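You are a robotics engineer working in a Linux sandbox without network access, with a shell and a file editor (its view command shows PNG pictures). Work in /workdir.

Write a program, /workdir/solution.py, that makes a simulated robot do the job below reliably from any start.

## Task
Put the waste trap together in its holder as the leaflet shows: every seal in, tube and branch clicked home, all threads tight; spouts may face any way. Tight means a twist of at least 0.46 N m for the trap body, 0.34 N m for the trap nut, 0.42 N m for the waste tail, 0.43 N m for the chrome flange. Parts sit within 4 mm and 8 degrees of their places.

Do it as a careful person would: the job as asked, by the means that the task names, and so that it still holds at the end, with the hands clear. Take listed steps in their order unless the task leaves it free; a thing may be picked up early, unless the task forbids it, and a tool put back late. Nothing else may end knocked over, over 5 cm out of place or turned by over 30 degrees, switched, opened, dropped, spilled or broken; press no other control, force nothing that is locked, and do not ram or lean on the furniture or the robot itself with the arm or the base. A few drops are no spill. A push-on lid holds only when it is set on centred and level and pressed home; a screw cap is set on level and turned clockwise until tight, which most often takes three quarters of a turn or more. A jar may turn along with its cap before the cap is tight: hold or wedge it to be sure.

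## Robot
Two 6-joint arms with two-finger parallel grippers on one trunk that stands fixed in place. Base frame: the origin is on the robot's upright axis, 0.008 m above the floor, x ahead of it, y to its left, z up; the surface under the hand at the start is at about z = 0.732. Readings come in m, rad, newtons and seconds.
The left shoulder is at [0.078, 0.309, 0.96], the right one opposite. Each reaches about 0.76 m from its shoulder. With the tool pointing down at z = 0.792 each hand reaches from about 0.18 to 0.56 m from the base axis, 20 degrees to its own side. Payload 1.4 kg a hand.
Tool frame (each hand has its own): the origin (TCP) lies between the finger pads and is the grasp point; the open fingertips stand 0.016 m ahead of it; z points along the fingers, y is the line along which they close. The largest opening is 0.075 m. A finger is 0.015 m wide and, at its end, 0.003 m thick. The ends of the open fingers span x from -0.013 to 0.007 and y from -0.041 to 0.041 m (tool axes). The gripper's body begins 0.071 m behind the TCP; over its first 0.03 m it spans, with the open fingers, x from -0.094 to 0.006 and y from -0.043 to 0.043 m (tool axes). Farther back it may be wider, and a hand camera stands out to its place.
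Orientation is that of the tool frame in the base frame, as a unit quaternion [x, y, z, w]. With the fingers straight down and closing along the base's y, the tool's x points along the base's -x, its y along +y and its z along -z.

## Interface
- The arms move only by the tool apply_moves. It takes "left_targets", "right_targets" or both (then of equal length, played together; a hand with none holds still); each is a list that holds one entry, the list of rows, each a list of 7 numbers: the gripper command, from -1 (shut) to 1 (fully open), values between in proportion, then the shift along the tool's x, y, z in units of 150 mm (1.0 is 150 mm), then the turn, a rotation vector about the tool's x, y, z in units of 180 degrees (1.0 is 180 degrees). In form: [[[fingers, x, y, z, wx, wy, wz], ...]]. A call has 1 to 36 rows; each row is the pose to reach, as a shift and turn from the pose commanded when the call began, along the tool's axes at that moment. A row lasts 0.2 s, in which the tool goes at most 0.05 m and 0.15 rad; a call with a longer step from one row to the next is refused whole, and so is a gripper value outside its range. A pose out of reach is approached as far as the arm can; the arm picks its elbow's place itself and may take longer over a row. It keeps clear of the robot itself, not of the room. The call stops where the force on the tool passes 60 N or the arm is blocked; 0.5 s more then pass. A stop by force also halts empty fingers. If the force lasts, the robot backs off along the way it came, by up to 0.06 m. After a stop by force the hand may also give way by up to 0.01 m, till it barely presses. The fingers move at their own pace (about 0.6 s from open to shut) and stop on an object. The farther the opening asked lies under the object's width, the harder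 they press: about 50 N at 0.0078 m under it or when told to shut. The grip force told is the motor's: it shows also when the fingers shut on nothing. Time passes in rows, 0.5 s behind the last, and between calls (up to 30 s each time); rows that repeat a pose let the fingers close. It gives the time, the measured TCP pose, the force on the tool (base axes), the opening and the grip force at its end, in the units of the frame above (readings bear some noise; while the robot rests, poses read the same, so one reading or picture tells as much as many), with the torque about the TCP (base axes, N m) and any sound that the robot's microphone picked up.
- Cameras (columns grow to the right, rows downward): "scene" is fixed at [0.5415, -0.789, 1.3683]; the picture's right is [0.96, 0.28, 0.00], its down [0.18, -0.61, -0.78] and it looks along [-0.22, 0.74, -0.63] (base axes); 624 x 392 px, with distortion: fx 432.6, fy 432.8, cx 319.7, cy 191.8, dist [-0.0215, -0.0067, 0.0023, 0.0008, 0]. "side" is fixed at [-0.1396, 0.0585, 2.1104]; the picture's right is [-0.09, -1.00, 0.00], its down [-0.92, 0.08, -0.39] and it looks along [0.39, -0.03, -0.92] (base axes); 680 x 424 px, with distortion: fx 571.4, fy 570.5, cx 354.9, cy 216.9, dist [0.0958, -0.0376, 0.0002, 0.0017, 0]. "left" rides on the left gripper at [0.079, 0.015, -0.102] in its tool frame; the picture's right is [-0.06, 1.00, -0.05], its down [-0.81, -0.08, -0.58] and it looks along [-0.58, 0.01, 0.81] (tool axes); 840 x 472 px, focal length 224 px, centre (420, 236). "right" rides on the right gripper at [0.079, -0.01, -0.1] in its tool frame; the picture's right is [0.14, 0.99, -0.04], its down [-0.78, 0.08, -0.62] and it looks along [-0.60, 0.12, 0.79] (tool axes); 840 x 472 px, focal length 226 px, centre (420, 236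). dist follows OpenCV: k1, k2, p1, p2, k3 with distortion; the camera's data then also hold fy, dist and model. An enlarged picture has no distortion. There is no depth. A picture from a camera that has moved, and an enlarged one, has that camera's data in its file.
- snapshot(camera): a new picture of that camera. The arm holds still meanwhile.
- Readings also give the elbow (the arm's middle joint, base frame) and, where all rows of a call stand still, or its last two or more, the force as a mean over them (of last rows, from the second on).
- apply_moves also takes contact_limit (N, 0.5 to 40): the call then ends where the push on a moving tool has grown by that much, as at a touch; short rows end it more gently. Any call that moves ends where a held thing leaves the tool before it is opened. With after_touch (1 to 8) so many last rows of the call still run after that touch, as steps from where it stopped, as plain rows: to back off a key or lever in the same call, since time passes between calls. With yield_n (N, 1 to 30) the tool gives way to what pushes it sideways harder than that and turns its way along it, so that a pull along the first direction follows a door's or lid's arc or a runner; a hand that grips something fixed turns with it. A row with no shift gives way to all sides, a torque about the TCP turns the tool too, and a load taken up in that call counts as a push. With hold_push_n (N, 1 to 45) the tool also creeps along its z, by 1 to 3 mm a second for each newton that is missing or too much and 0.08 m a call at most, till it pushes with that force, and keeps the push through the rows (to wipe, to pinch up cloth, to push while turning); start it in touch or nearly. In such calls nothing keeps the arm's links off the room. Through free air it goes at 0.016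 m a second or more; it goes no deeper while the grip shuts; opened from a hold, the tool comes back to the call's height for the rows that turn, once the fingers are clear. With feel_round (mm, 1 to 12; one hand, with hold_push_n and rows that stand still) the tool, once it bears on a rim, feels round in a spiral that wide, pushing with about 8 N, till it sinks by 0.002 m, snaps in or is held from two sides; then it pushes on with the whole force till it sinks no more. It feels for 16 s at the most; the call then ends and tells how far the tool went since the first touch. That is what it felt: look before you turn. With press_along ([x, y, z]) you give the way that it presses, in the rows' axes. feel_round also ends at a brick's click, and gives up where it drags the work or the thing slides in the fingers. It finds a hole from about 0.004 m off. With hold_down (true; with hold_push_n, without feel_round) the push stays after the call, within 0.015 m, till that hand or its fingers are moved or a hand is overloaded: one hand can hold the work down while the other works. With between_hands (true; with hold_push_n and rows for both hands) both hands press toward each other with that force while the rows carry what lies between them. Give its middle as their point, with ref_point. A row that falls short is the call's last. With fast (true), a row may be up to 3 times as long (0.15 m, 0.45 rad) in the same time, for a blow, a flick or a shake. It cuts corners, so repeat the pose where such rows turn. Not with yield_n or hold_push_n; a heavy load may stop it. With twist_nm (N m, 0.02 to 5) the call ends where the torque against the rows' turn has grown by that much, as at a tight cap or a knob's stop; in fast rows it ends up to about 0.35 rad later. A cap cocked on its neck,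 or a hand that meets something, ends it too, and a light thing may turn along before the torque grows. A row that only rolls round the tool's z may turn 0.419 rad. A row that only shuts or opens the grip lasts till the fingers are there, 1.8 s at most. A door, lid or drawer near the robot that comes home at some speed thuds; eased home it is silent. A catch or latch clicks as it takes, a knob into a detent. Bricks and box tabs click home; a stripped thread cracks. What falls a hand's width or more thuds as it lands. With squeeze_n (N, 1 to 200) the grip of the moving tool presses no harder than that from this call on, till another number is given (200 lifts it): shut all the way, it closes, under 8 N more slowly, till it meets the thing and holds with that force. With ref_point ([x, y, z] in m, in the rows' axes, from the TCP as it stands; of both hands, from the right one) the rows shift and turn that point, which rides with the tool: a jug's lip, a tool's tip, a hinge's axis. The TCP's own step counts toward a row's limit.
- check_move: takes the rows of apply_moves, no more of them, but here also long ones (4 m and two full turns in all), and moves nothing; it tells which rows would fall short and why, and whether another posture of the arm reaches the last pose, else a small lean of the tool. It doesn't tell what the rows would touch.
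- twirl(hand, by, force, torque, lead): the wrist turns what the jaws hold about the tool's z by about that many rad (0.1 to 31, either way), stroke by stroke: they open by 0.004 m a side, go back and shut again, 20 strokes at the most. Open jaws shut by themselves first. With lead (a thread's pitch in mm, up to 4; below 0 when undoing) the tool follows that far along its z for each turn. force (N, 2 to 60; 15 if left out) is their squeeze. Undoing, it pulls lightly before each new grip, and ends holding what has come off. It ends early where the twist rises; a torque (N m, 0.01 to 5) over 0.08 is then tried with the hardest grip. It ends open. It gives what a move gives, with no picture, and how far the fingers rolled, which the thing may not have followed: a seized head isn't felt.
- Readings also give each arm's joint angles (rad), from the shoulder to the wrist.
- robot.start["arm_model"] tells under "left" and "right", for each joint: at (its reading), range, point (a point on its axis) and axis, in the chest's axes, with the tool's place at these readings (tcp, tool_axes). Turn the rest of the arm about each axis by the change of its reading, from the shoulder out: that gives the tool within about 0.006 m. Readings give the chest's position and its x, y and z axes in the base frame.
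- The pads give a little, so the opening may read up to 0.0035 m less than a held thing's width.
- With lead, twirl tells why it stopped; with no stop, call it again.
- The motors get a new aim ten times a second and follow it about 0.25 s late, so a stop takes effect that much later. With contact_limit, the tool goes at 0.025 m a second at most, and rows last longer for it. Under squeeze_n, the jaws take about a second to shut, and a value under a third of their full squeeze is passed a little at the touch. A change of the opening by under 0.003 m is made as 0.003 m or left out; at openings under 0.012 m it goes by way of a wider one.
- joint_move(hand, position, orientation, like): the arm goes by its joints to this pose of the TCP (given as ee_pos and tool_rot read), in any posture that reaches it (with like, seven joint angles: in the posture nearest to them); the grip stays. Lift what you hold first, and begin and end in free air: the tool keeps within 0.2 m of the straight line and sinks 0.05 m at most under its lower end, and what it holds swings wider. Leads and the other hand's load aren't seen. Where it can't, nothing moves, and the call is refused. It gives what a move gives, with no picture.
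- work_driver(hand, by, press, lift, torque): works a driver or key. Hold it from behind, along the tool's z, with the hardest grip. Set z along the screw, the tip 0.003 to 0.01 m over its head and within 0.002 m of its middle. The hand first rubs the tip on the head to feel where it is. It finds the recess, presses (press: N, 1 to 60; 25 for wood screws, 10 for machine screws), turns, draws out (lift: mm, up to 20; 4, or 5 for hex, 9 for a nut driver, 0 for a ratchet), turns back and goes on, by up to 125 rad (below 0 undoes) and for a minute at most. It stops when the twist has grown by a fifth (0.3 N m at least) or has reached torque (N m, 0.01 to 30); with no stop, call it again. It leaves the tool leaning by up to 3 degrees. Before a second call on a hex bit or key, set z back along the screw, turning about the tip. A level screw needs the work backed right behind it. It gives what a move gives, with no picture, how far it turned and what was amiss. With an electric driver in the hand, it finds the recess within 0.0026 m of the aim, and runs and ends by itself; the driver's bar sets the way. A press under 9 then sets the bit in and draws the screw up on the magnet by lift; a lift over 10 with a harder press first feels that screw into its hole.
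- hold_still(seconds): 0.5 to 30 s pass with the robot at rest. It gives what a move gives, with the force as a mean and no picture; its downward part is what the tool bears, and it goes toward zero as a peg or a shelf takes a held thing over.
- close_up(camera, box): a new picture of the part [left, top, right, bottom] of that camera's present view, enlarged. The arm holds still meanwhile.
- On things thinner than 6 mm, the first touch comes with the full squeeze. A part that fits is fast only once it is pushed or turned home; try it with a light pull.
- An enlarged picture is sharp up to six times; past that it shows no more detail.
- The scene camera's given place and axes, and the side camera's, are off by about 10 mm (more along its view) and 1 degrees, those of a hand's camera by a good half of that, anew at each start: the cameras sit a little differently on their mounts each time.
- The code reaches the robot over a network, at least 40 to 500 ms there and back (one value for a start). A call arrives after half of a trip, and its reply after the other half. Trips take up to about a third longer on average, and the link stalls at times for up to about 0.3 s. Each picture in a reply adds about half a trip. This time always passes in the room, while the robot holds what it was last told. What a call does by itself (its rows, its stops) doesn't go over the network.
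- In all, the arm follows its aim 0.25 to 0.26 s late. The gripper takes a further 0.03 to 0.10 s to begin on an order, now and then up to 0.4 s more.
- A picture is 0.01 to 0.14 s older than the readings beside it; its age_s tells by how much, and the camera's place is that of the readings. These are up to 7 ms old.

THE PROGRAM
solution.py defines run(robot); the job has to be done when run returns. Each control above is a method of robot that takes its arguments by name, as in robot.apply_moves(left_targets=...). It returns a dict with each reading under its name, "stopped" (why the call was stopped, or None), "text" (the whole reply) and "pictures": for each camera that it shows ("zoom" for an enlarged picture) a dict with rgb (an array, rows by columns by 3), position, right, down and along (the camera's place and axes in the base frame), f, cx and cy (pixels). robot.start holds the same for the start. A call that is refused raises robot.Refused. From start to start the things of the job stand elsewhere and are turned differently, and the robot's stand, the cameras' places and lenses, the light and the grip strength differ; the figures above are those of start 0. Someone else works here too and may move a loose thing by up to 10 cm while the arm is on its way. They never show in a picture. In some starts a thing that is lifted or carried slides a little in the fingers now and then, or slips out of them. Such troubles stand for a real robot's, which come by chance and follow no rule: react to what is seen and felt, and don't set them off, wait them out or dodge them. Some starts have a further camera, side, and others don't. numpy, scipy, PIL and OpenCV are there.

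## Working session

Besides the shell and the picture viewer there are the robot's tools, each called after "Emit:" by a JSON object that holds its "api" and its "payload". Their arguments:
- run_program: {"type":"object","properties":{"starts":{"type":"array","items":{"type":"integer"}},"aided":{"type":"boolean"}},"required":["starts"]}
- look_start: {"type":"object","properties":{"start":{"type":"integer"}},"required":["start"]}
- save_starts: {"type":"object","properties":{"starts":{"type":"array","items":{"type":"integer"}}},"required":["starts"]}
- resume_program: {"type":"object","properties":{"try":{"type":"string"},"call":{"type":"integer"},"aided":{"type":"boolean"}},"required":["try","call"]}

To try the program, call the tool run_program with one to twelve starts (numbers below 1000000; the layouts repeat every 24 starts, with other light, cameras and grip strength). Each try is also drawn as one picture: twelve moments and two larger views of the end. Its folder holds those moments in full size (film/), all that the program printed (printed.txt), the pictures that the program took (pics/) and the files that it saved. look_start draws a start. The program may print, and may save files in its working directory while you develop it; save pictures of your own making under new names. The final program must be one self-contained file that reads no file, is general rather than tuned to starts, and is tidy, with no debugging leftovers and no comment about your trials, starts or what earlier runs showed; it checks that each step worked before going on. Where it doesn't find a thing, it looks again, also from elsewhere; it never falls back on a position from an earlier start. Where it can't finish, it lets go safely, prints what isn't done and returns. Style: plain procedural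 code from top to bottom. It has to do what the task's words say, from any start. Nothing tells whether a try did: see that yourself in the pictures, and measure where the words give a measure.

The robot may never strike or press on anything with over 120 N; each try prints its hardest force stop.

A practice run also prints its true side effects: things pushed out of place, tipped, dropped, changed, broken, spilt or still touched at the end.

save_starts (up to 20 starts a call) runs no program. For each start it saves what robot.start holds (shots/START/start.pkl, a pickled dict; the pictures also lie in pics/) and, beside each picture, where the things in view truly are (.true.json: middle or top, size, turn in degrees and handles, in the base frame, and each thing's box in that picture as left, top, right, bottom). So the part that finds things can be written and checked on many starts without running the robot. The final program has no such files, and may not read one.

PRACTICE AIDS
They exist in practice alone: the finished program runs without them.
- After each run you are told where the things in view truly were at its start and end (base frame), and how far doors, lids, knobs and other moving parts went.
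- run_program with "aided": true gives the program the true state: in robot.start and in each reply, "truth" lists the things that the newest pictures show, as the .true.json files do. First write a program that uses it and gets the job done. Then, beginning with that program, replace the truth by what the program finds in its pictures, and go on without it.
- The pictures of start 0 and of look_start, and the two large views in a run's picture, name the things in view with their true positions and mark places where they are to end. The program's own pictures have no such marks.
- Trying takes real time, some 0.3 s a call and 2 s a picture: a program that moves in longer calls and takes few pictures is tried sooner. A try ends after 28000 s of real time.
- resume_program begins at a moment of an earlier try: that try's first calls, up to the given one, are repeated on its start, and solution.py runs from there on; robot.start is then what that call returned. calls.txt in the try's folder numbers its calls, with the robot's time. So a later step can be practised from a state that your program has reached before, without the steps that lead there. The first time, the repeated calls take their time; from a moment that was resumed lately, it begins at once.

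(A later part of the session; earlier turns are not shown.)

Emit:
{"api": "run_program", "payload": {"starts": [224,225,226,227,228,229,230,231,232,233,234,235]}}

```text
start 224: the program ran to its end; ended at 1082 s after 582 calls; force stops 0; side effects: none; picture: runs/067_start224/film.png
truly, at the start (base frame, m): black cup seal middle [0.33, 0.051, 0.761], turned -116.0 degrees; red pipe seal middle [0.281, -0.3, 0.762], turned 84.0 degrees; yellow slip ring middle [0.438, 0.139, 0.761], turned 66.0 degrees; blue washer middle [0.359, -0.401, 0.761], turned -93.0 degrees; overflow collar middle [0.536, -0.384, 0.761], turned 143.0 degrees; orange sink seal middle [0.341, 0.153, 0.762], turned -76.0 degrees; basin stopper middle [0.5, 0.05, 0.765], turned 13.0 degrees; trap body middle [0.416, -0.261, 0.784], turned 135.0 degrees; dip tube middle [0.525, 0.269, 0.767], turned 99.0 degrees; trap nut middle [0.323, -0.04, 0.763], turned 95.0 degrees; hose branch middle [0.31, -0.132, 0.779], turned 135.0 degrees; waste tail middle [0.434, 0.226, 0.772], turned -84.0 degrees; chrome flange middle [0.227, -0.363, 0.765], turned 175.0 degrees; green work board middle [0.399, -0.083, 0.754], turned -98.0 degrees; trap cup middle [0.441, -0.088, 0.777], turned -98.0 degrees
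truly, at the end (base frame, m): black cup seal middle [0.442, -0.089, 0.789], turned -171.0 degrees; red pipe seal middle [0.442, -0.089, 0.859], turned 40.0 degrees; yellow slip ring middle [0.442, -0.089, 0.863], turned -20.0 degrees; blue washer middle [0.442, -0.089, 0.925], turned 9.0 degrees; overflow collar middle [0.432, -0.086, 0.955], turned 174.0 degrees; orange sink seal middle [0.442, -0.088, 0.968], turned -119.0 degrees; basin stopper middle [0.442, -0.088, 0.983], turned 12.0 degrees; trap body middle [0.453, -0.09, 0.824], turned -10.0 degrees; dip tube middle [0.442, -0.089, 0.864], turned 46.0 degrees; trap nut middle [0.442, -0.089, 0.857], turned -107.0 degrees; hose branch middle [0.432, -0.081, 0.911], turned 142.0 degrees; waste tail middle [0.442, -0.089, 0.948], turned 50.0 degrees; chrome flange middle [0.442, -0.089, 0.965], turned -6.0 degrees; numbered head middle [0.593, 0.479, 0.85], turned -98.0 degrees; tamper guard middle [0.593, 0.479, 0.848], turned -98.0 degrees
The trap is put together.

start 225: the program ran to its end; ended at 1381 s after 835 calls; force stops 0; side effects: none; picture: runs/067_start225/film.png
truly, at the start (base frame, m): black cup seal middle [0.469, 0.132, 0.765], turned -101.0 degrees; red pipe seal middle [0.584, 0.217, 0.766], turned 57.0 degrees; yellow slip ring middle [0.418, -0.218, 0.765], turned 54.0 degrees; blue washer middle [0.488, 0.235, 0.765], turned -108.0 degrees; overflow collar middle [0.593, -0.331, 0.765], turned 87.0 degrees; orange sink seal middle [0.49, -0.322, 0.766], turned -113.0 degrees; basin stopper middle [0.751, 0.238, 0.769], turned -111.0 degrees; trap body middle [0.467, -0.11, 0.788], turned 2.0 degrees; dip tube middle [0.471, 0.039, 0.771], turned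 162.0 degrees; trap nut middle [0.347, -0.281, 0.767], turned -1.0 degrees; hose branch middle [0.396, 0.024, 0.783], turned -142.0 degrees; waste tail middle [0.572, 0.294, 0.776], turned 167.0 degrees; chrome flange middle [0.638, 0.105, 0.769], turned 46.0 degrees
truly, at the end (base frame, m): black cup seal middle [0.58, -0.012, 0.793], turned -180.0 degrees; red pipe seal middle [0.579, -0.012, 0.863], turned -51.0 degrees; yellow slip ring middle [0.58, -0.012, 0.868], turned -79.0 degrees; blue washer middle [0.579, -0.012, 0.93], turned 176.0 degrees; overflow collar middle [0.57, -0.013, 0.96], turned -176.0 degrees; orange sink seal middle [0.58, -0.012, 0.973], turned -28.0 degrees; basin stopper middle [0.58, -0.011, 0.988], turned -131.0 degrees; trap body middle [0.569, -0.011, 0.828], turned 176.0 degrees; dip tube middle [0.58, -0.012, 0.869], turned 87.0 degrees; trap nut middle [0.58, -0.012, 0.862], turned -115.0 degrees; hose branch middle [0.569, -0.016, 0.916], turned -158.0 degrees; waste tail middle [0.58, -0.012, 0.953], turned -57.0 degrees; chrome flange middle [0.58, -0.012, 0.97], turned -150.0 degrees
Mishap: something is in the right arm's way.
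Mishap: the orange sink seal is not where it was.
Mishap: the trap does not stand as it did.
Mishap: the basin stopper cannot be gripped as planned.
The trap is put together.

start 226: the program ran to its end; ended at 1438 s after 825 calls; force stops 0; side effects: none; picture: runs/067_start226/film.png
truly, at the start (base frame, m): black cup seal middle [0.439, 0.207, 0.77], turned 98.0 degrees; red pipe seal middle [0.419, -0.149, 0.77], turned -99.0 degrees; yellow slip ring middle [0.533, 0.302, 0.77], turned 89.0 degrees; blue washer middle [0.435, 0.306, 0.77], turned -77.0 degrees; overflow collar middle [0.628, -0.219, 0.77], turned -71.0 degrees; orange sink seal middle [0.508, -0.243, 0.771], turned -73.0 degrees; basin stopper middle [0.474, 0.143, 0.774], turned 71.0 degrees; trap body middle [0.56, -0.091, 0.792], turned 25.0 degrees; dip tube middle [0.563, 0.207, 0.776], turned 176.0 degrees; trap nut middle [0.384, 0.067, 0.772], turned 125.0 degrees; hose branch middle [0.591, 0.422, 0.788], turned 145.0 degrees; waste tail middle [0.486, 0.438, 0.781], turned -47.0 degrees; chrome flange middle [0.353, -0.279, 0.774], turned 154.0 degrees; green work board middle [0.517, 0.077, 0.762], turned -93.0 degrees; trap cup middle [0.559, 0.075, 0.786], turned -93.0 degrees
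truly, at the end (base frame, m): black cup seal middle [0.559, 0.075, 0.798], turned 129.0 degrees; red pipe seal middle [0.559, 0.075, 0.867], turned -47.0 degrees; yellow slip ring middle [0.56, 0.074, 0.872], turned 1.0 degrees; blue washer middle [0.56, 0.074, 0.934], turned -162.0 degrees; overflow collar middle [0.569, 0.074, 0.964], turned -10.0 degrees; orange sink seal middle [0.559, 0.075, 0.977], turned -90.0 degrees; basin stopper middle [0.559, 0.075, 0.992], turned 66.0 degrees; trap body middle [0.549, 0.071, 0.832], turned -162.0 degrees; dip tube middle [0.559, 0.075, 0.873], turned 95.0 degrees; trap nut middle [0.559, 0.075, 0.866], turned -49.0 degrees; hose branch middle [0.555, 0.086, 0.92], turned 115.0 degrees; waste tail middle [0.559, 0.075, 0.957], turned 76.0 degrees; chrome flange middle [0.559, 0.075, 0.974], turned 3.0 degrees
Mishap: the yellow slip ring would not start on the dip tube.
The trap is put together.

start 227: the program ran to its end; ended at 1180 s after 657 calls; force stops 0; side effects: none; picture: runs/067_start227/film.png
truly, at the start (base frame, m): black cup seal middle [0.427, 0.181, 0.759], turned 83.0 degrees; red pipe seal middle [0.482, -0.172, 0.76], turned -57.0 degrees; yellow slip ring middle [0.502, 0.294, 0.759], turned 125.0 degrees; blue washer middle [0.408, 0.278, 0.759], turned -76.0 degrees; overflow collar middle [0.713, -0.212, 0.759], turned 174.0 degrees; orange sink seal middle [0.593, -0.242, 0.76], turned -81.0 degrees; basin stopper middle [0.492, 0.108, 0.762], turned -135.0 degrees; trap body middle [0.45, -0.01, 0.781], turned -29.0 degrees; dip tube middle [0.558, 0.416, 0.765], turned -133.0 degrees; trap nut middle [0.554, -0.119, 0.761], turned -151.0 degrees; hose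 branch middle [0.363, 0.411, 0.777], turned 12.0 degrees; waste tail middle [0.649, 0.177, 0.77], turned 77.0 degrees; chrome flange middle [0.476, -0.26, 0.763], turned 6.0 degrees; green work board middle [0.532, 0.072, 0.751], turned -81.0 degrees; trap cup middle [0.574, 0.079, 0.775], turned -81.0 degrees
truly, at the end (base frame, m): black cup seal middle [0.574, 0.079, 0.787], turned 111.0 degrees; red pipe seal middle [0.573, 0.08, 0.856], turned -10.0 degrees; yellow slip ring middle [0.574, 0.079, 0.861], turned 154.0 degrees; blue washer middle [0.574, 0.079, 0.923], turned -46.0 degrees; overflow collar middle [0.564, 0.081, 0.953], turned 173.0 degrees; orange sink seal middle [0.574, 0.079, 0.966], turned 23.0 degrees; basin stopper middle [0.574, 0.079, 0.981], turned -152.0 degrees; trap body middle [0.564, 0.084, 0.821], turned 154.0 degrees; dip tube middle [0.574, 0.079, 0.862], turned -126.0 degrees; trap nut middle [0.574, 0.079, 0.855], turned 45.0 degrees; hose branch middle [0.581, 0.07, 0.909], turned -48.0 degrees; waste tail middle [0.574, 0.079, 0.946], turned -128.0 degrees; chrome flange middle [0.574, 0.079, 0.963], turned -159.0 degrees; numbered head middle [0.554, 0.665, 0.847], turned -81.0 degrees; tamper guard middle [0.554, 0.665, 0.846], turned -81.0 degrees
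Mishap: the trap body is not where it was.
Mishap: the grasp missed the orange sink seal.
The trap is put together.

start 228: the program ran to its end; ended at 1008 s after 516 calls; force stops 0; side effects: none; picture: runs/067_start228/film.png
truly, at the start (base frame, m): black cup seal middle [0.364, 0.243, 0.764], turned 78.0 degrees; red pipe seal middle [0.442, -0.104, 0.764], turned -56.0 degrees; yellow slip ring middle [0.44, 0.365, 0.764], turned 92.0 degrees; blue washer middle [0.345, 0.34, 0.764], turned 115.0 degrees; overflow collar middle [0.665, -0.139, 0.764], turned -71.0 degrees; orange sink seal middle [0.554, -0.172, 0.766], turned -88.0 degrees; basin stopper middle [0.571, 0.345, 0.767], turned 160.0 degrees; trap body middle [0.371, 0.113, 0.786], turned -32.0 degrees; dip tube middle [0.474, 0.499, 0.77], turned -59.0 degrees; trap nut middle [0.454, 0.016, 0.766], turned -29.0 degrees; hose branch middle [0.29, 0.388, 0.782], turned -153.0 degrees; waste tail middle [0.255, 0.481, 0.775], turned -117.0 degrees; chrome flange middle [0.419, -0.204, 0.768], turned 46.0 degrees; green work board middle [0.478, 0.142, 0.756], turned -78.0 degrees; trap cup middle [0.52, 0.151, 0.78], turned -78.0 degrees
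truly, at the end (base frame, m): black cup seal middle [0.52, 0.151, 0.792], turned 116.0 degrees; red pipe seal middle [0.519, 0.151, 0.861], turned -8.0 degrees; yellow slip ring middle [0.52, 0.151, 0.866], turned 34.0 degrees; blue washer middle [0.52, 0.151, 0.928], turned 156.0 degrees; overflow collar middle [0.531, 0.149, 0.958], turned -6.0 degrees; orange sink seal middle [0.52, 0.151, 0.971], turned -53.0 degrees; basin stopper middle [0.52, 0.151, 0.986], turned 140.0 degrees; trap body middle [0.511, 0.158, 0.826], turned 141.0 degrees; dip tube middle [0.52, 0.151, 0.867], turned 87.0 degrees; trap nut middle [0.52, 0.151, 0.86], turned 165.0 degrees; hose branch middle [0.513, 0.16, 0.914], turned 127.0 degrees; waste tail middle [0.52, 0.151, 0.951], turned -67.0 degrees; chrome flange middle [0.52, 0.151, 0.968], turned -111.0 degrees; numbered head middle [0.469, 0.735, 0.852], turned -78.0 degrees; tamper guard middle [0.469, 0.735, 0.851], turned -78.0 degrees; scrap tray middle [0.465, 0.629, 0.754], turned -93.0 degrees
Mishap: the trap body is not where it was.
The trap is put together.

start 229: the program ran to its end; ended at 1049 s after 428 calls; force stops 0; side effects: none; picture: runs/067_start229/film.png
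truly, at the start (base frame, m): black cup seal middle [0.416, 0.184, 0.753], turned -86.0 degrees; red pipe seal middle [0.505, 0.292, 0.753], turned -93.0 degrees; yellow slip ring middle [0.439, -0.172, 0.753], turned 103.0 degrees; blue washer middle [0.539, -0.256, 0.753], turned 79.0 degrees; overflow collar middle [0.646, -0.24, 0.753], turned -20.0 degrees; orange sink seal middle [0.407, 0.283, 0.754], turned -92.0 degrees; basin stopper middle [0.544, 0.335, 0.756], turned 169.0 degrees; trap body middle [0.392, 0.077, 0.775], turned 122.0 degrees; dip tube middle [0.661, 0.191, 0.759], turned 166.0 degrees; trap nut middle [0.462, -0.068, 0.755], turned -145.0 degrees; hose branch middle [0.538, 0.17, 0.771], turned -95.0 degrees; waste tail middle [0.474, 0.407, 0.764], turned 2.0 degrees; chrome flange middle [0.477, -0.234, 0.757], turned 123.0 degrees; green work board middle [0.511, 0.065, 0.745], turned -86.0 degrees; trap cup middle [0.554, 0.068, 0.769], turned -86.0 degrees; numbered head middle [0.59, 0.654, 0.841], turned -86.0 degrees
truly, at the end (base frame, m): black cup seal middle [0.554, 0.068, 0.781], turned -46.0 degrees; red pipe seal middle [0.505, 0.292, 0.753], turned -93.0 degrees; yellow slip ring middle [0.439, -0.172, 0.753], turned 103.0 degrees; blue washer middle [0.539, -0.256, 0.753], turned 79.0 degrees; overflow collar middle [0.646, -0.24, 0.753], turned -20.0 degrees; orange sink seal middle [0.407, 0.283, 0.754], turned -92.0 degrees; basin stopper middle [0.544, 0.335, 0.756], turned 169.0 degrees; trap body middle [0.56, 0.059, 0.815], turned -55.0 degrees; dip tube middle [0.705, 0.193, 0.747], turned 0.0 degrees; trap nut middle [0.462, -0.068, 0.755], turned -145.0 degrees; hose branch middle [0.538, 0.17, 0.771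], turned -95.0 degrees; waste tail middle [0.474, 0.407, 0.764], turned 2.0 degrees; chrome flange middle [0.477, -0.234, 0.757], turned 123.0 degrees
Mishap: the trap body slipped out of the fingers.
Mishap: the grasp missed the dip tube.
Mishap: the dip tube is not where it was.
Mishap: the dip tube is out of reach.
Mishap: the dip tube is not where it was.
Mishap: the dip tube is out of reach.
Mishap: the dip tube is not where it was.
Stopped: the dip tube could not be fitted. Not done: dip tube, red pipe seal, yellow slip ring, trap nut, hose branch, blue washer, waste tail, overflow collar, orange sink seal, chrome flange, basin stopper.

start 230: the program ran to its end; ended at 1113 s after 627 calls; force stops 0; side effects: none; picture: runs/067_start230/film.png
truly, at the start (base frame, m): black cup seal middle [0.408, 0.018, 0.771], turned -113.0 degrees; red pipe seal middle [0.324, -0.327, 0.771], turned -136.0 degrees; yellow slip ring middle [0.531, 0.092, 0.771], turned -90.0 degrees; blue washer middle [0.389, -0.436, 0.771], turned -85.0 degrees; overflow collar middle [0.477, -0.434, 0.771], turned -153.0 degrees; orange sink seal middle [0.434, 0.115, 0.772], turned -123.0 degrees; basin stopper middle [0.664, 0.132, 0.774], turned -99.0 degrees; trap body middle [0.458, -0.24, 0.793], turned -9.0 degrees; dip tube middle [0.486, -0.011, 0.777], turned 135.0 degrees; trap nut middle [0.301, -0.172, 0.773], turned -83.0 degrees; hose branch middle [0.584, -0.006, 0.789], turned -69.0 degrees; waste tail middle [0.445, 0.205, 0.782], turned -13.0 degrees; chrome flange middle [0.269, -0.388, 0.775], turned 154.0 degrees; green work board middle [0.466, -0.125, 0.763], turned -104.0 degrees; trap cup middle [0.507, -0.136, 0.787], turned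 -104.0 degrees; numbered head middle [0.722, 0.41, 0.859], turned -104.0 degrees
truly, at the end (base frame, m): black cup seal middle [0.507, -0.135, 0.799], turned -169.0 degrees; red pipe seal middle [0.507, -0.136, 0.868], turned -167.0 degrees; yellow slip ring middle [0.506, -0.135, 0.873], turned -59.0 degrees; blue washer middle [0.507, -0.136, 0.935], turned 10.0 degrees; overflow collar middle [0.498, -0.14, 0.965], turned -145.0 degrees; orange sink seal middle [0.507, -0.135, 0.978], turned -180.0 degrees; basin stopper middle [0.507, -0.135, 0.993], turned -153.0 degrees; trap body middle [0.496, -0.134, 0.833], turned 173.0 degrees; dip tube middle [0.507, -0.135, 0.874], turned -133.0 degrees; trap nut middle [0.507, -0.135, 0.867], turned 58.0 degrees; hose branch middle [0.508, -0.147, 0.921], turned -84.0 degrees; waste tail middle [0.507, -0.135, 0.958], turned 126.0 degrees; chrome flange middle [0.507, -0.135, 0.975], turned 59.0 degrees
Mishap: the hose branch slipped out of the fingers.
Mishap: the grasp missed the hose branch.
The trap is put together.

start 231: the program ran to its end; ended at 1130 s after 618 calls; force stops 0; side effects: none; picture: runs/067_start231/film.png
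truly, at the start (base frame, m): black cup seal middle [0.382, 0.162, 0.753], turned 62.0 degrees; red pipe seal middle [0.357, -0.193, 0.753], turned -77.0 degrees; yellow slip ring middle [0.483, 0.253, 0.753], turned -115.0 degrees; blue washer middle [0.448, -0.293, 0.753], turned -100.0 degrees; overflow collar middle [0.564, -0.247, 0.753], turned 73.0 degrees; orange sink seal middle [0.394, 0.259, 0.754], turned -101.0 degrees; basin stopper middle [0.613, 0.323, 0.757], turned -100.0 degrees; trap body middle [0.46, -0.151, 0.775], turned 29.0 degrees; dip tube middle [0.634, 0.256, 0.759], turned 135.0 degrees; trap nut middle [0.409, -0.08, 0.755], turned 114.0 degrees; hose branch middle [0.36, 0.386, 0.771], turned 147.0 degrees; waste tail middle [0.54, 0.338, 0.764], turned -21.0 degrees; chrome flange middle [0.323, -0.019, 0.757], turned -91.0 degrees; numbered head middle [0.617, 0.602, 0.841], turned -94.0 degrees; tamper guard middle [0.617, 0.602, 0.84], turned -94.0 degrees; scrap tray middle [0.608, 0.511, 0.743], turned -100.0 degrees
truly, at the end (base frame, m): black cup seal middle [0.504, 0.026, 0.781], turned 97.0 degrees; red pipe seal middle [0.504, 0.026, 0.851], turned -24.0 degrees; yellow slip ring middle [0.504, 0.027, 0.855], turned -135.0 degrees; blue washer middle [0.505, 0.027, 0.917], turned 3.0 degrees; overflow collar middle [0.515, 0.026, 0.947], turned -2.0 degrees; orange sink seal middle [0.504, 0.027, 0.96], turned -55.0 degrees; basin stopper middle [0.505, 0.026, 0.975], turned -135.0 degrees; trap body middle [0.495, 0.02, 0.815], turned -147.0 degrees; dip tube middle [0.504, 0.026, 0.856], turned 157.0 degrees; trap nut middle [0.504, 0.026, 0.849], turned -55.0 degrees; hose branch middle [0.503, 0.038, 0.903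], turned 95.0 degrees; waste tail middle [0.504, 0.026, 0.94], turned 110.0 degrees; chrome flange middle [0.504, 0.026, 0.957], turned 95.0 degrees; numbered head middle [0.617, 0.602, 0.841], turned -94.0 degrees; tamper guard middle [0.617, 0.602, 0.84], turned -94.0 degrees
The trap is put together.

start 232: the program ran to its end; ended at 1028 s after 515 calls; force stops 0; side effects: none; picture: runs/067_start232/film.png
truly, at the start (base frame, m): black cup seal middle [0.325, 0.179, 0.76], turned 108.0 degrees; red pipe seal middle [0.421, 0.282, 0.761], turned -112.0 degrees; yellow slip ring middle [0.333, -0.174, 0.76], turned -70.0 degrees; blue washer middle [0.327, 0.283, 0.76], turned 95.0 degrees; overflow collar middle [0.548, -0.031, 0.76], turned -170.0 degrees; orange sink seal middle [0.427, -0.263, 0.761], turned 68.0 degrees; basin stopper middle [0.335, 0.116, 0.764], turned -57.0 degrees; trap body middle [0.439, -0.121, 0.783], turned -24.0 degrees; dip tube middle [0.354, 0.023, 0.766], turned -165.0 degrees; trap nut middle [0.316, -0.042, 0.762], turned 92.0 degrees; hose branch middle [0.398, 0.408, 0.778], turned -47.0 degrees; waste tail middle [0.326, 0.409, 0.771], turned 94.0 degrees; chrome flange middle [0.263, -0.273, 0.764], turned -171.0 degrees; green work board middle [0.416, 0.057, 0.753], turned -89.0 degrees; trap cup middle [0.458, 0.058, 0.776], turned -89.0 degrees; leaflet middle [0.709, 0.053, 0.872], turned -88.0 degrees
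truly, at the end (base frame, m): black cup seal middle [0.458, 0.058, 0.788], turned 146.0 degrees; red pipe seal middle [0.458, 0.058, 0.858], turned -74.0 degrees; yellow slip ring middle [0.458, 0.058, 0.862], turned -38.0 degrees; blue washer middle [0.458, 0.058, 0.924], turned 130.0 degrees; overflow collar middle [0.449, 0.057, 0.954], turned -172.0 degrees; orange sink seal middle [0.458, 0.058, 0.967], turned 175.0 degrees; basin stopper middle [0.458, 0.057, 0.982], turned -43.0 degrees; trap body middle [0.448, 0.062, 0.822], turned 156.0 degrees; dip tube middle [0.458, 0.058, 0.863], turned 74.0 degrees; trap nut middle [0.458, 0.058, 0.856], turned -70.0 degrees; hose branch middle [0.458, 0.046, 0.91], turned -91.0 degrees; waste tail middle [0.458, 0.058, 0.947], turned -173.0 degrees; chrome flange middle [0.458, 0.058, 0.964], turned 47.0 degrees; numbered head middle [0.526, 0.641, 0.848], turned -89.0 degrees; tamper guard middle [0.526, 0.641, 0.847], turned -89.0 degrees
Mishap: the trap nut is not where it was.
The trap is put together.

start 233: the program ran to its end; ended at 1286 s after 707 calls; force stops 0; side effects: none; picture: runs/067_start233/film.png
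truly, at the start (base frame, m): black cup seal middle [0.427, 0.116, 0.757], turned -104.0 degrees; red pipe seal middle [0.547, 0.188, 0.757], turned 79.0 degrees; yellow slip ring middle [0.341, -0.227, 0.757], turned -82.0 degrees; blue washer middle [0.409, -0.341, 0.757], turned 76.0 degrees; overflow collar middle [0.484, -0.344, 0.757], turned 33.0 degrees; orange sink seal middle [0.452, 0.213, 0.758], turned -104.0 degrees; basin stopper middle [0.648, 0.076, 0.761], turned -136.0 degrees; trap body middle [0.448, -0.239, 0.779], turned -77.0 degrees; dip tube middle [0.539, 0.111, 0.763], turned -97.0 degrees; trap nut middle [0.364, -0.136, 0.759], turned 15.0 degrees; hose branch middle [0.386, -0.018, 0.775], turned 112.0 degrees; waste tail middle [0.671, 0.287, 0.768], turned -89.0 degrees; chrome flange middle [0.257, -0.336, 0.761], turned 41.0 degrees; green work board middle [0.481, -0.027, 0.749], turned -104.0 degrees; trap cup middle [0.523, -0.038, 0.773], turned -104.0 degrees
truly, at the end (base frame, m): black cup seal middle [0.523, -0.038, 0.785], turned -155.0 degrees; red pipe seal middle [0.523, -0.038, 0.855], turned -9.0 degrees; yellow slip ring middle [0.523, -0.037, 0.859], turned 157.0 degrees; blue washer middle [0.523, -0.038, 0.921], turned 105.0 degrees; overflow collar middle [0.531, -0.031, 0.951], turned 46.0 degrees; orange sink seal middle [0.523, -0.037, 0.964], turned -144.0 degrees; basin stopper middle [0.523, -0.037, 0.979], turned -146.0 degrees; trap body middle [0.515, -0.03, 0.819], turned 137.0 degrees; dip tube middle [0.523, -0.038, 0.86], turned -110.0 degrees; trap nut middle [0.523, -0.038, 0.853], turned -166.0 degrees; hose branch middle [0.523, -0.026, 0.907], turned 89.0 degrees; waste tail middle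 [0.523, -0.038, 0.944], turned 47.0 degrees; chrome flange middle [0.523, -0.038, 0.961], turned -26.0 degrees
Mishap: the grasp missed the red pipe seal.
Mishap: the grasp missed the red pipe seal.
Mishap: the grasp missed the red pipe seal.
Mishap: the grasp missed the red pipe seal.
Mishap: the grasp missed the red pipe seal.
Mishap: the red pipe seal cannot be gripped as planned.
Mishap: the blue washer slipped out of the fingers.
Mishap: the grasp missed the blue washer.
The trap is put together.

start 234: the program ran to its end; ended at 1098 s after 565 calls; force stops 0; side effects: none; picture: runs/067_start234/film.png
truly, at the start (base frame, m): black cup seal middle [0.331, 0.068, 0.759], turned 76.0 degrees; red pipe seal middle [0.308, -0.283, 0.759], turned -102.0 degrees; yellow slip ring middle [0.439, 0.163, 0.759], turned -89.0 degrees; blue washer middle [0.396, -0.381, 0.759], turned -83.0 degrees; overflow collar middle [0.54, -0.263, 0.759], turned 31.0 degrees; orange sink seal middle [0.345, 0.169, 0.76], turned -104.0 degrees; basin stopper middle [0.554, 0.059, 0.763], turned -63.0 degrees; trap body middle [0.43, -0.167, 0.781], turned -8.0 degrees; dip tube middle [0.513, 0.264, 0.765], turned -141.0 degrees; trap nut middle [0.238, -0.382, 0.761], turned 109.0 degrees; hose branch middle [0.333, -0.094, 0.777], turned 153.0 degrees; waste tail middle [0.505, 0.158, 0.77], turned 79.0 degrees; chrome flange middle [0.367, -0.269, 0.763], turned -67.0 degrees; green work board middle [0.413, -0.062, 0.751], turned -94.0 degrees; trap cup middle [0.455, -0.065, 0.775], turned -94.0 degrees
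truly, at the end (base frame, m): black cup seal middle [0.455, -0.065, 0.787], turned 23.0 degrees; red pipe seal middle [0.454, -0.065, 0.857], turned -149.0 degrees; yellow slip ring middle [0.454, -0.065, 0.861], turned -115.0 degrees; blue washer middle [0.455, -0.065, 0.923], turned 20.0 degrees; overflow collar middle [0.462, -0.059, 0.953], turned 39.0 degrees; orange sink seal middle [0.455, -0.065, 0.966], turned -148.0 degrees; basin stopper middle [0.455, -0.065, 0.981], turned -46.0 degrees; trap body middle [0.444, -0.065, 0.821], turned -179.0 degrees; dip tube middle [0.455, -0.065, 0.862], turned 56.0 degrees; trap nut middle [0.455, -0.065, 0.855], turned -75.0 degrees; hose branch middle [0.444, -0.061, 0.909], turned 162.0 degrees; waste tail middle [0.455, -0.065, 0.946], turned -137.0 degrees; chrome flange middle [0.455, -0.065, 0.963], turned 114.0 degrees; numbered head middle [0.571, 0.51, 0.847], turned -94.0 degrees; tamper guard middle [0.571, 0.51, 0.846], turned -94.0 degrees; scrap tray middle [0.531, 0.415, 0.749], turned -88.0 degrees
The trap is put together.

start 235: the program ran to its end; ended at 1296 s after 735 calls; force stops 0; side effects: none; picture: runs/067_start235/film.png
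truly, at the start (base frame, m): black cup seal middle [0.447, 0.125, 0.762], turned 68.0 degrees; red pipe seal middle [0.557, 0.204, 0.762], turned 84.0 degrees; yellow slip ring middle [0.363, -0.22, 0.762], turned -89.0 degrees; blue washer middle [0.439, -0.329, 0.762], turned -103.0 degrees; overflow collar middle [0.543, -0.318, 0.762], turned -128.0 degrees; orange sink seal middle [0.463, 0.224, 0.763], turned -83.0 degrees; basin stopper middle [0.698, 0.159, 0.766], turned -123.0 degrees; trap body middle [0.505, -0.174, 0.784], turned -63.0 degrees; dip tube middle [0.449, 0.036, 0.768], turned -141.0 degrees; trap nut middle [0.362, -0.044, 0.764], turned -93.0 degrees; hose branch middle [0.676, 0.284, 0.78], turned -23.0 degrees; waste tail middle [0.567, 0.141, 0.773], turned -76.0 degrees; chrome flange middle [0.308, -0.303, 0.766], turned 22.0 degrees; green work board middle [0.502, -0.015, 0.754], turned -103.0 degrees; trap cup middle [0.543, -0.024, 0.778], turned -103.0 degrees
truly, at the end (base frame, m): black cup seal middle [0.543, -0.025, 0.79], turned 34.0 degrees; red pipe seal middle [0.543, -0.025, 0.86], turned -26.0 degrees; yellow slip ring middle [0.544, -0.025, 0.864], turned -157.0 degrees; blue washer middle [0.544, -0.025, 0.926], turned 7.0 degrees; overflow collar middle [0.539, -0.033, 0.956], turned -118.0 degrees; orange sink seal middle [0.543, -0.025, 0.969], turned -171.0 degrees; basin stopper middle [0.543, -0.024, 0.984], turned -145.0 degrees; trap body middle [0.534, -0.018, 0.824], turned 145.0 degrees; dip tube middle [0.543, -0.025, 0.865], turned -94.0 degrees; trap nut middle [0.543, -0.025, 0.858], turned 61.0 degrees; hose branch middle [0.551, -0.034, 0.912], turned -51.0 degrees; waste tail middle [0.543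, -0.025, 0.949], turned 73.0 degrees; chrome flange middle [0.543, -0.025, 0.966], turned -91.0 degrees
The trap is put together.
```

View /workdir/runs/067_start229/film.png

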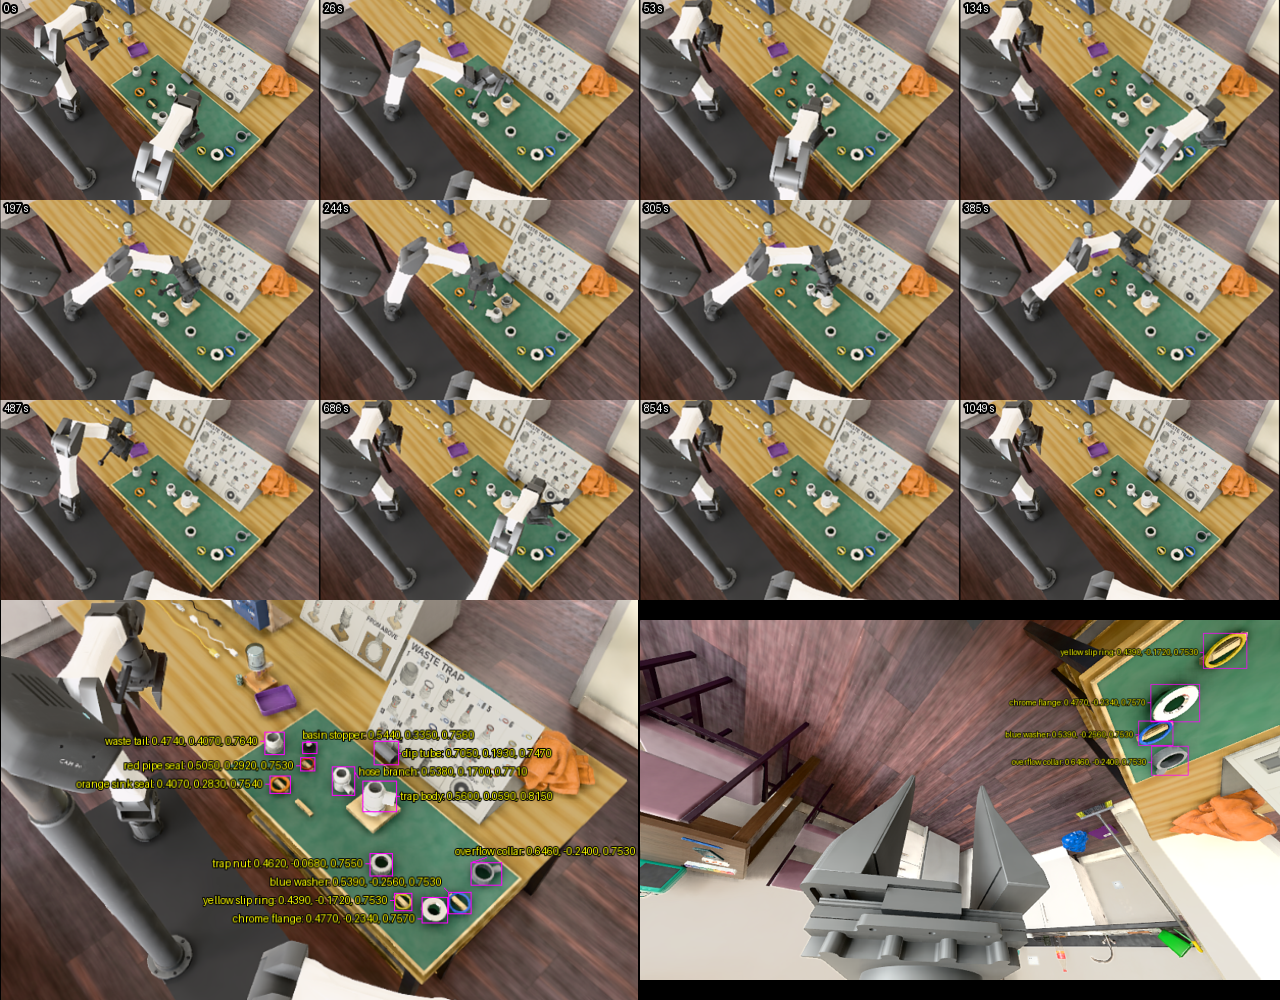

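```bash
cd /workdir && cat src/j_work.py; cat dev/pm.py
```

```text
# ---------------------------------------------------------------- picking up and putting down

def nearby(part):
    return [other for name, other in world["parts"].items()
            if name != part["name"] and np.linalg.norm(other["foot"] - part["foot"]) < 0.13]


def held_part(hand):
    position, axes = true_pose(hand)
    return moved(world[hand]["load"], position, turn_vector(axes), np.zeros(3))


def as_load(hand, part):
    position, axes = true_pose(hand)
    return moved(part, -position, turn_vector(axes.T), position)


def grips(hand, load):
    """Whether the fingers stand as far apart as the part is wide."""
    return max(load["width"] - 5 * MM, 1 * MM) < reading(hand, "finger_gap") < load["width"] + 2.5 * MM


def check_hold(hand):
    load = world[hand]["load"]
    if load and world[hand]["gap"] == 0 and not grips(hand, load):
        if world["reply"]["stopped"] or reading(hand, "finger_gap") < 1.2 * MM:
            world["missing"].add(load["name"])
            let_go(hand, held_part(hand))
            raise RuntimeError(f"the {load['name']} slipped out of the fingers")


def shown_in(view, points, others):
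    """Which points are in the picture and hidden neither by the hand nor by the other parts."""
    sight = points + np.arange(1, 90, 1.5)[:, None, None] * MM * unit(view["place"] - points)
    shown = in_picture(view, points) & ~behind_hand(view, points)
    for other in others:
        shown &= ~inside_part(other, sight).any(0)
    return shown


def colour_share(part, view, others=()):
    """The share of a part, as far as it is not hidden, that shows its colour in a view."""
    points = points_within(part)
    points = points[shown_in(view, points, others)]
    return float(np.mean(colour_match(part["name"], [view], points) > 0.03)) if len(points) > 8 else 0.0


def ring_outline(part, view, others):
    """Points on a ring's outline in a view, and their directions; the edges' normals point away from the ring."""
    corners, (first, second) = section(part["name"]), across_axes(part["axis"])
    angles = np.arange(60)[:, None] * np.pi / 30
    out = np.cos(angles) * first + np.sin(angles) * second
    points, directions = part["foot"] + corners[:, :1, None] * out + corners[:, 1:, None] * part["axis"], np.cross(part["axis"], out)
    across = (project(view, points) * edge_normals(view, points.mean(0), directions)).sum(-1)
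    points = np.r_[points[across.argmax(0), range(60)], points[across.argmin(0), range(60)]]
    shown = shown_in(view, points, [part, *others])
    return points[shown], np.r_[directions, -directions][shown]


def colour_steps(view, pixels, normals, reach):
    """For each point, how many pixels along its normal the ring's colour ends, and how clearly."""
    width = 8
    steps = np.arange(-np.ceil(2 * reach) - width, np.ceil(2 * reach) + width) / 2 + 0.25
    match = cv2.remap(view["match"], np.float32(pixels[:, None] + steps[:, None] * normals[:, None]), None, cv2.INTER_LINEAR)
    means = np.lib.stride_tricks.sliding_window_view(match, width, axis=1).mean(-1)
    clear, places = np.maximum(means[:, :-width] - means[:, width:], 0), steps[width - 1:-width] + 0.25
    best = (clear * np.exp(-0.4 * (places / reach) ** 2)).argmax(1)
    return places[best], clear[range(len(best)), best] ** 2


def locate_ring(guesses, view, others):
    """Fit a ring to the outline of its colour, starting from each guess. Returns the best fit and the share of its outline found."""
    colours, found = cv2.GaussianBlur(view["rgb"], (0, 0), 0.8), []
    own, paper, board = (likeness(name, view, colours) for name in (guesses[0]["name"], "paper", "board"))
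    odds = (own / (paper + board + 0.11)) ** 2
    view["match"] = odds / (odds + 1)
    for part in guesses:
        for reaches in ((4, 2.5), (2.5, 1.5), (1, 0.6)):
            outline = ring_outline(part, view, others)
            part = moved(part, *fit_edges([(view, *outline)], middle_of(part), 4 * MM, 10 * DEG, reaches, colour_steps)[:2])
        (part,), edges = refine([part], [view], others, 1 * MM, 2 * DEG, reaches=(0.7, 0.5, 0.4))
        share = fit_edges([(view, *ring_outline(part, view, others))], middle_of(part), 1e-6, 1e-6, [0.7], colour_steps)[2]
        share *= len(outline[0]) / (len(outline[0]) + 15)
        found.append((share * (edges + 0.2), part, share))
    return max(found, key=lambda result: result[0])[1:]


def scattered(part, shift=3 * MM):
    """A part as it is, and a little shifted and tilted in many ways."""
    return [part] + [moved(part, shift * way, 8 * DEG * tilt) for way, tilt in np.random.default_rng(0).normal(size=(15, 2, 3))]


def locate_part(part, view, others, reach):
    """Fit a part's edges near where it is expected, tilted if need be. Returns the best fit and the share of its edges found."""
    needed = 0.0
    for tilt in [0 * UP] + [angle * DEG * way for angle in (8, 16) for way in heading(np.arange(angle) * 2 * np.pi / angle)]:
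        rough = measure([moved(part, 0, tilt)], view, others, reach, reach, 4 * DEG)[0]
        (seen,), edges = refine(rough, [view], others, tilt_spread=4 * DEG)
        if edges >= needed:
            best, share, needed = seen, edges, edges * (1.15 if tilt.any() else 1.3)
        if share > 0.55:
            break
    return best, share


def see_part(hand, name):
    """Measure a loose part from near by."""
    part, others = world["parts"][name], nearby(world["parts"][name])
    view, share = look(hand, box_around(part, 0.016)), 0.0
    if not (name in RINGS and over_trap(part)):
        part, share = locate_part(part, view, others, 14 * MM)
    if name in RINGS and share < 0.55:
        part, share = max((part, share), locate_ring(scattered(part), view, others), key=lambda result: result[1])
    if share < 0.3 or (share < 0.65 and colour_share(part, view, others) < 0.5):
        doubt(name)
        raise RuntimeError(f"the {name} is not where it was")
    if name in RINGS and on_bar(part) and part["axis"][2] > np.cos(5 * DEG):
        world["bars"] = [part if bar["name"] == name and np.linalg.norm(bar["foot"] - part["foot"]) < 0.04 else bar
                         for bar in world["bars"]]
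    world["parts"][name] = part
    return part


def step_at_top(tube, view):
    """From 0 to 1, how dark a line runs between the tube's end face and its flank, as at a step but not at a chamfer."""
    top, axis = top_of(tube), tube["axis"]
    sideways = unit(np.cross(axis, view["place"] - top))
    angles = np.arange(-66, 66, 1)[:, None, None] * DEG
    radii, depths = (np.interp(np.arange(33), [0, 8, 24, 32], knots)[:, None] * MM for knots in ([14.2, 15.1, 16, 16], [0, 0, 1.2, 3]))
    points = top + radii * (np.cos(angles) * np.cross(sideways, axis) + np.sin(angles) * sideways) - depths * axis
    shades = cv2.remap(np.float32(view["rgb"]).mean(-1), np.float32(project(view, points)), None, cv2.INTER_LINEAR)
    shades = shades.reshape(11, 12, 33).mean(1)
    brim = np.minimum(np.maximum.accumulate(shades, 1), np.maximum.accumulate(shades[:, ::-1], 1)[:, ::-1])
    return (brim - shades).max(1).mean() / (np.ptp(shades, axis=1).mean() + 10)


def orient_tube():
    """Look at the dip tube's ends from near by; the end with the step is its foot."""
    tube, steps = world["parts"]["dip tube"], [0.25, 0.25]
    for end in range(2):
        options = [(3.5, None, None)]
        for hand in HANDS:
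            q, sight = viewpoints(hand, top_of(tube), 0.03, len(world["refuted"]))
            slant = np.arccos(-unit(sight) @ tube["axis"]) / DEG
            lines = np.linspace([[top_of(tube)], [middle_of(tube)]] + 0.012 * UP, top_of(tube) - sight, 16)
            hidden = np.maximum(1 - room_distance(lines, ["dip tube"]).min((0, 1)) / 0.012, 0)
            cost = ((slant - 53) / 10) ** 2 + 200 * (np.linalg.norm(sight, axis=1) - 0.14) ** 2 + 3 * unit(sight)[:, 2] + 5 * hidden
            options += zip(cost, [hand] * len(q), q)
        _, hand, q = min(options, key=lambda option: option[0])
        if hand:
            take_turn(hand)
            travel(hand, q, rest=2)
            tube = see_part(hand, "dip tube")
            view = look(hand, box_around(tube, 6 * MM)[8:])
            seen = measure([tube], view, nearby(tube), 3 * MM, 3 * MM, 4 * DEG)[0]
            steps[end] = step_at_top(refine(seen, [view], nearby(tube), tilt_spread=4 * DEG)[0][0], view)
        tube = world["parts"]["dip tube"] = turned_over(tube)
    log('#%d ENDS' % DBG['n'], r1(steps, 1, 2))
    if steps[0] > steps[1]:
        world["parts"]["dip tube"] = turned_over(tube)


def see_load(hand, view, others=()):
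    """Measure where the held part sits in the fingers."""
    held = held_part(hand)
    if held["name"] in RINGS:
        held, share = locate_ring(scattered(held), view, others)
    else:
        slid, slid_share = locate_part(held, view, others, 8 * MM)
        (held,), share = refine([held], [view], others, tilt_spread=4 * DEG)
        held, share = (slid, slid_share) if slid_share > share + 0.05 else (held, share)
    if held["name"] in ("chrome flange", "basin stopper"):  # one mirrors, the other squashes: their size does not tell their distance
        anchor, sight = top_of if held["name"] == "chrome flange" else middle_of, unit(middle_of(held) - view["place"])
        held = moved(held, ((anchor(held_part(hand)) - anchor(held)) @ sight) * sight)
    if share > 0.25:
        world[hand]["load"] = as_load(hand, held)


def note_miss(hand, load):
    """Remember a hold that failed. After a few of them the part is looked for anew."""
    world["missed"].append((hand, load["side"], load["lean"]))
    if len(world["missed"]) % 3 == 0:
        doubt(load["name"])


def hover_over(hand, load):
    """Bring the open fingers over a loose part, as it is seen from there. Returns its pose, the spin and the joint angles."""
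    for looked in range(5):
        cost, pose, spin = best_grasp(hand, load, world["parts"][load["name"]], staying=looked > 0)
        if cost == np.inf:
            break
        hover = joints_holding(hand, load, pose["foot"] + hover_height(pose) * UP, spin, pose["axis"])
        if looked and is_at(hand, hover, 16, 16) and np.abs(hover - true_joints(hand))[4:].max() < 18 * DEG:
            return pose, spin, hover
        travel(hand, hover, opening_for(load), rest=1)
        try:
            see_part(hand, load["name"])
        except RuntimeError:
            if len(world["refuted"]) > 1:  # the part may be hidden from here
                world["missed"].append((hand, load["side"], load["lean"]))
            raise
    note_miss(hand, load)
    raise RuntimeError(f"the {load['name']} cannot be gripped as planned")


def lift_off(hand, grasp, clear, hover):
    """Lift what was gripped. A ring that jams on its bar comes free when it is pushed the way the fingers point."""
    load = world[hand]["load"]
    for ahead in (3 * MM, 12 * MM):
        go(hand, [clear + fine_step(hand, clear, ahead * true_pose(hand)[1][:, 2] * [1, 1, 0]), hover], speed=0.5)
        if load["name"] not in RINGS or is_at(hand, hover, 25, 22):
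            return
        go(hand, [clear, grasp], speed=0.5)
    let_go(hand, held_part(hand))
    note_miss(hand, load)
    raise RuntimeError(f"the {load['name']} sticks fast")


def pick(hand, load):
    """Take a loose part into the given hold, and lift it unless it is already started on the trap."""
    name = load["name"]
    take_turn(hand)
    pose, spin, hover = hover_over(hand, load)
    off_bar = name in RINGS and not on_bar(pose)
    lowest = 2.5 * MM * (name not in RINGS) if is_lying(pose) else max(tips_under(load) - 0.5 * MM, 0) * off_bar
    path = [joints_holding(hand, load, pose["foot"] + (lowest + height) * UP, spin, pose["axis"])
            for height in (hover_height(pose) - 0.015, 0.008, 0.004, 0.002, 0)]
    go(hand, path[:-1], speed=0.4)
    settle(hand, path[-1], 1.8, 0.8 if is_soft(name) else 1.5, 6)
    if is_at(hand, path[-1], 4, 2 if name in RINGS else 3.5):
        command(hand, [], grip=0)
    if world[hand]["gap"] or not grips(hand, load):
        note_miss(hand, load)
        rise(hand, 0.03, grip=opening_for(load))
        raise RuntimeError(f"the grasp missed the {name}")
    axes = true_pose(hand)[1]
    world[hand]["load"] = dict(load, spout=world["parts"].pop(name)["spout"] @ axes, weight=WEIGHTS.get(name, 0),
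                               foot=load["foot"] + (miss(hand, path[-1]) - lowest * UP) @ axes * [1, 0, 1])
    if not is_started(pose):
        lift_off(hand, path[-1], path[1], hover)
        see_load(hand, look(hand, box_around(held_part(hand), 0.012)))


def let_go(hand, part):
    opening = opening_for(world[hand]["load"])
    world[hand]["load"], world["parts"][part["name"]] = None, part
    rise(hand, hover_height(part), grip=opening)


def free_spots(hand, name):
    """Places on the board with room for a part, the handiest first."""
    board = world["board"]
    spots = board["centre"] + np.reshape(np.mgrid[-0.13:0.11:0.02, -0.32:0.33:0.02, 0:1].T, (-1, 3)) @ board["axes"].T
    room = room_distance(spots + 0.01 * UP, [name]) - (SPOUTS[name][2] if name in SPOUTS else radius_of(name))
    worth = np.minimum(room, 0.035) - 0.5 * np.maximum(beyond_board(spots) + 0.09, 0)
    for user in (hand, nearest_hand(world["parts"]["trap cup"]["foot"])):
        worth -= 0.8 * (np.linalg.norm((spots - shoulder(user))[:, :2], axis=1) - 0.45) ** 2
    chosen = []
    for index in np.argsort(-worth):
        if room[index] > 0.008 and all(np.linalg.norm(spots[index] - spot) > 0.035 for spot in chosen):
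            chosen.append(spots[index])
    return chosen[:10]


def best_place(hand, load):
    """Cost, pose and spin of the best way to put a held part on the board: upright, else with its top toward the arm, else on its top."""
    name, options = load["name"], [(np.inf, None, 0.0)]
    spots, lying = free_spots(hand, name), max(TOPPLED.get(name, [90])[0], 80)
    ways = [(0, 0, 0)] + [(8 + abs(angle) / 15, lying, angle) for angle in (0, 40, -40, 80, -80, 130, -130, 180)] + [(30, 180, 0)]
    for extra, tilt, angle in ways:
        for rank, spot in enumerate(spots if min(option[0] for option in options) > extra else []):
            pose = toppled(name, spot, azimuth_of(shoulder(hand) - spot) + angle * DEG, tilt * DEG)
            cost, spin = best_spin(hand, load, pose, 0.03, carried=True)
            options.append((cost + extra + 0.05 * rank, pose, spin))
    return min(options, key=lambda option: option[0])


def put_down(hand):
    """Stand the held part on a free spot of the board, or lay it there."""
    cost, pose, spin = best_place(hand, world[hand]["load"])
    if cost == np.inf:
        raise RuntimeError(f"there is no place to put the {world[hand]['load']['name']} down")

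    def at(height):
        return joints_holding(hand, world[hand]["load"], pose["foot"] + height * MM * UP, spin, pose["axis"])

    travel(hand, at(30))
    see_load(hand, look(hand, box_around(held_part(hand), 0.012)))
    for height in range(8, -21, -4):
        go(hand, [at(height + 3), at(height + 1), at(height)], speed=0.3)
        if (held_part(hand)["foot"] - pose["foot"])[2] > (height + 4) * MM and reading(hand, "ft_force")[2] > 1:
            break
    go(hand, [true_joints(hand)])
    part = held_part(hand)
    let_go(hand, dict(pose, foot=part["foot"], spout=part["spout"]))


def plan_relay(part):
    """The cheapest way to bring a part to a handier place, standing if that can be: cost, hand and hold."""
    loads, best = ways_to_hold(part["name"], LEANS), (np.inf, None, None)
    if part["name"] in FOOT_GRIPS:
        loads = ([load for load in loads if part["name"] == "dip tube" or -56 * DEG < load["lean"] < 101 * DEG]
                 + [by_foot(load) for load in loads if not -124 * DEG < load["lean"] < 79 * DEG])
    if part["spout"].any() and all(best_grasp(hand, load, part)[0] > 12 for hand in HANDS for load in loads):
        loads += [by_spout(load) for load in loads]
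    grasps = [(*best_grasp(hand, load, part), hand, load) for hand in HANDS for load in loads]
    for cost, pose, spin, hand, load in sorted(grasps, key=lambda grasp: grasp[0] + abs(grasp[4]["lean"])):
        cost += 2 * max(abs(load["lean"]) / DEG - 45, 0) / 45
        if cost < best[0]:
            axes = arm_at(hand, joints_holding(hand, load, pose["foot"], spin, pose["axis"]))[1]
            cost += best_place(hand, dict(load, spout=part["spout"] @ axes))[0]
            best = min(best, (cost, hand, load), key=lambda option: option[0])
    return best


def fetch(name):
    """Take a part into a hold in which it can be fitted, if need be by way of a handier place. Returns the hand."""
    for _ in range(5):
        if name == "blue washer" and (len(world["missed"]) > 1 or not on_bar(world["parts"][name])):
            world["washer on bar"] = False
        cost, hand, load = plan_fitting(world["parts"][name])
        direct = cost < 4.5 or is_started(world["parts"][name])
        if not direct:
            relay = plan_relay(world["parts"][name])
            direct = cost < relay[0] + 2
            cost, hand, load = (cost, hand, load) if direct else relay
        if cost > 100:
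            doubt(name)
            raise RuntimeError(f"the {name} is out of reach")
        pick(hand, load)
        if direct and not (is_soft(name) and tips_under(world[hand]["load"]) > 5 * MM):
            return hand
        put_down(hand)
    raise RuntimeError(f"the {name} did not come into a useful hold")
# pm.py run cols scale call call ... (or a-b)
import sys,glob,cv2,numpy as np,os
run,cols,sc=sys.argv[1],int(sys.argv[2]),float(sys.argv[3]); ns=[]
for a in sys.argv[4:]:
    ns+=list(range(int(a.split('-')[0]),int(a.split('-')[-1])+1))
allf=sorted([f for f in glob.glob('/workdir/runs/%s/pics/*.png'%run) if not os.path.basename(f).startswith('000')],key=lambda f:int(os.path.basename(f).split('_')[0]))
calls=[int(l.split()[0]) for l in open('/workdir/runs/%s/calls.txt'%run) if l.split()[3] in('snapshot','close_up')]
print(len(allf),len(calls))
fs=[(c,f) for c,f in zip(calls,allf) if c in ns]
ims=[cv2.resize(cv2.imread(f),(int(840*sc),int(472*sc)),interpolation=cv2.INTER_AREA)[::-1,::-1] for _,f in fs]
H,W=ims[0].shape[:2]; g=np.zeros((-(-len(ims)//cols)*H,cols*W,3),np.uint8)
for k,i in enumerate(ims):
    y,x=k//cols*H,k%cols*W; g[y:y+H,x:x+W]=i; cv2.putText(g,'%d %s'%(fs[k][0],os.path.basename(fs[k][1])[:-4]),(x+3,y+14),0,.45,(255,0,255),1)
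cv2.imwrite('/workdir/dev/a.png',g); print(len(fs))
```

```bash
cd /workdir && cut -c1-110 runs/067_start229/calls.txt | sed -n 1,12p; wc runs/067_start229/calls.txt; ls runs/067_start229/pics | head -20; ls runs/067_start229/pics | wc
```

```text
1 2.0 s apply_moves
2 4.7 s apply_moves
3 7.1 s apply_moves
4 7.2 s snapshot
5 7.4 s close_up
6 10.8 s apply_moves
7 10.9 s snapshot
8 13.8 s apply_moves
9 14.0 s snapshot
10 16.3 s apply_moves
11 16.4 s snapshot
12 19.5 s apply_moves
 428 1712 9622 runs/067_start229/calls.txt
000_left.json
000_left.png
000_right.json
000_right.png
000_scene.json
000_scene.png
000_side.json
000_side.png
005_left.json
005_left.png
006_zoom.json
006_zoom.png
008_left.json
008_left.png
011_left.json
011_left.png
013_left.json
013_left.png
016_left.json
016_left.png
    344     344    4772
```

```bash
cd /workdir && awk '$2>345 && $2<470' runs/067_start229/calls.txt | awk '{printf "%s:%s:%s ", $1,$2,substr($4,1,1)}'
```

```text
156:349.8:a 157:354.1:a 158:355.1:a 159:356.1:a 160:361.7:a 161:364.4:a 162:365.4:a 163:367.0:a 164:368.0:a 165:369.1:a 166:370.1:a 167:371.1:a 168:372.2:a 169:374.0:a 170:374.9:j 171:377.5:a 172:377.6:c 173:377.9:c 174:385.2:a 175:385.3:c 176:387.1:a 177:388.1:a 178:389.2:a 179:390.4:a 180:392.4:a 181:397.2:a 182:397.3:c 183:401.0:a 184:401.1:s 185:406.0:a 186:406.1:s 187:409.3:a 188:409.4:s 189:414.4:a 190:414.5:s 191:421.1:a 192:421.2:s 193:427.1:a 194:427.3:s 195:434.9:a 196:435.0:s 197:438.3:a 198:438.5:s 199:442.6:a 200:442.7:s 201:447.3:a 202:448.1:j 203:452.2:a 204:452.3:s 205:455.4:a 206:455.6:s 207:460.3:a 208:460.4:s 209:466.3:a 210:469.8:a 211:469.9:s 
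```

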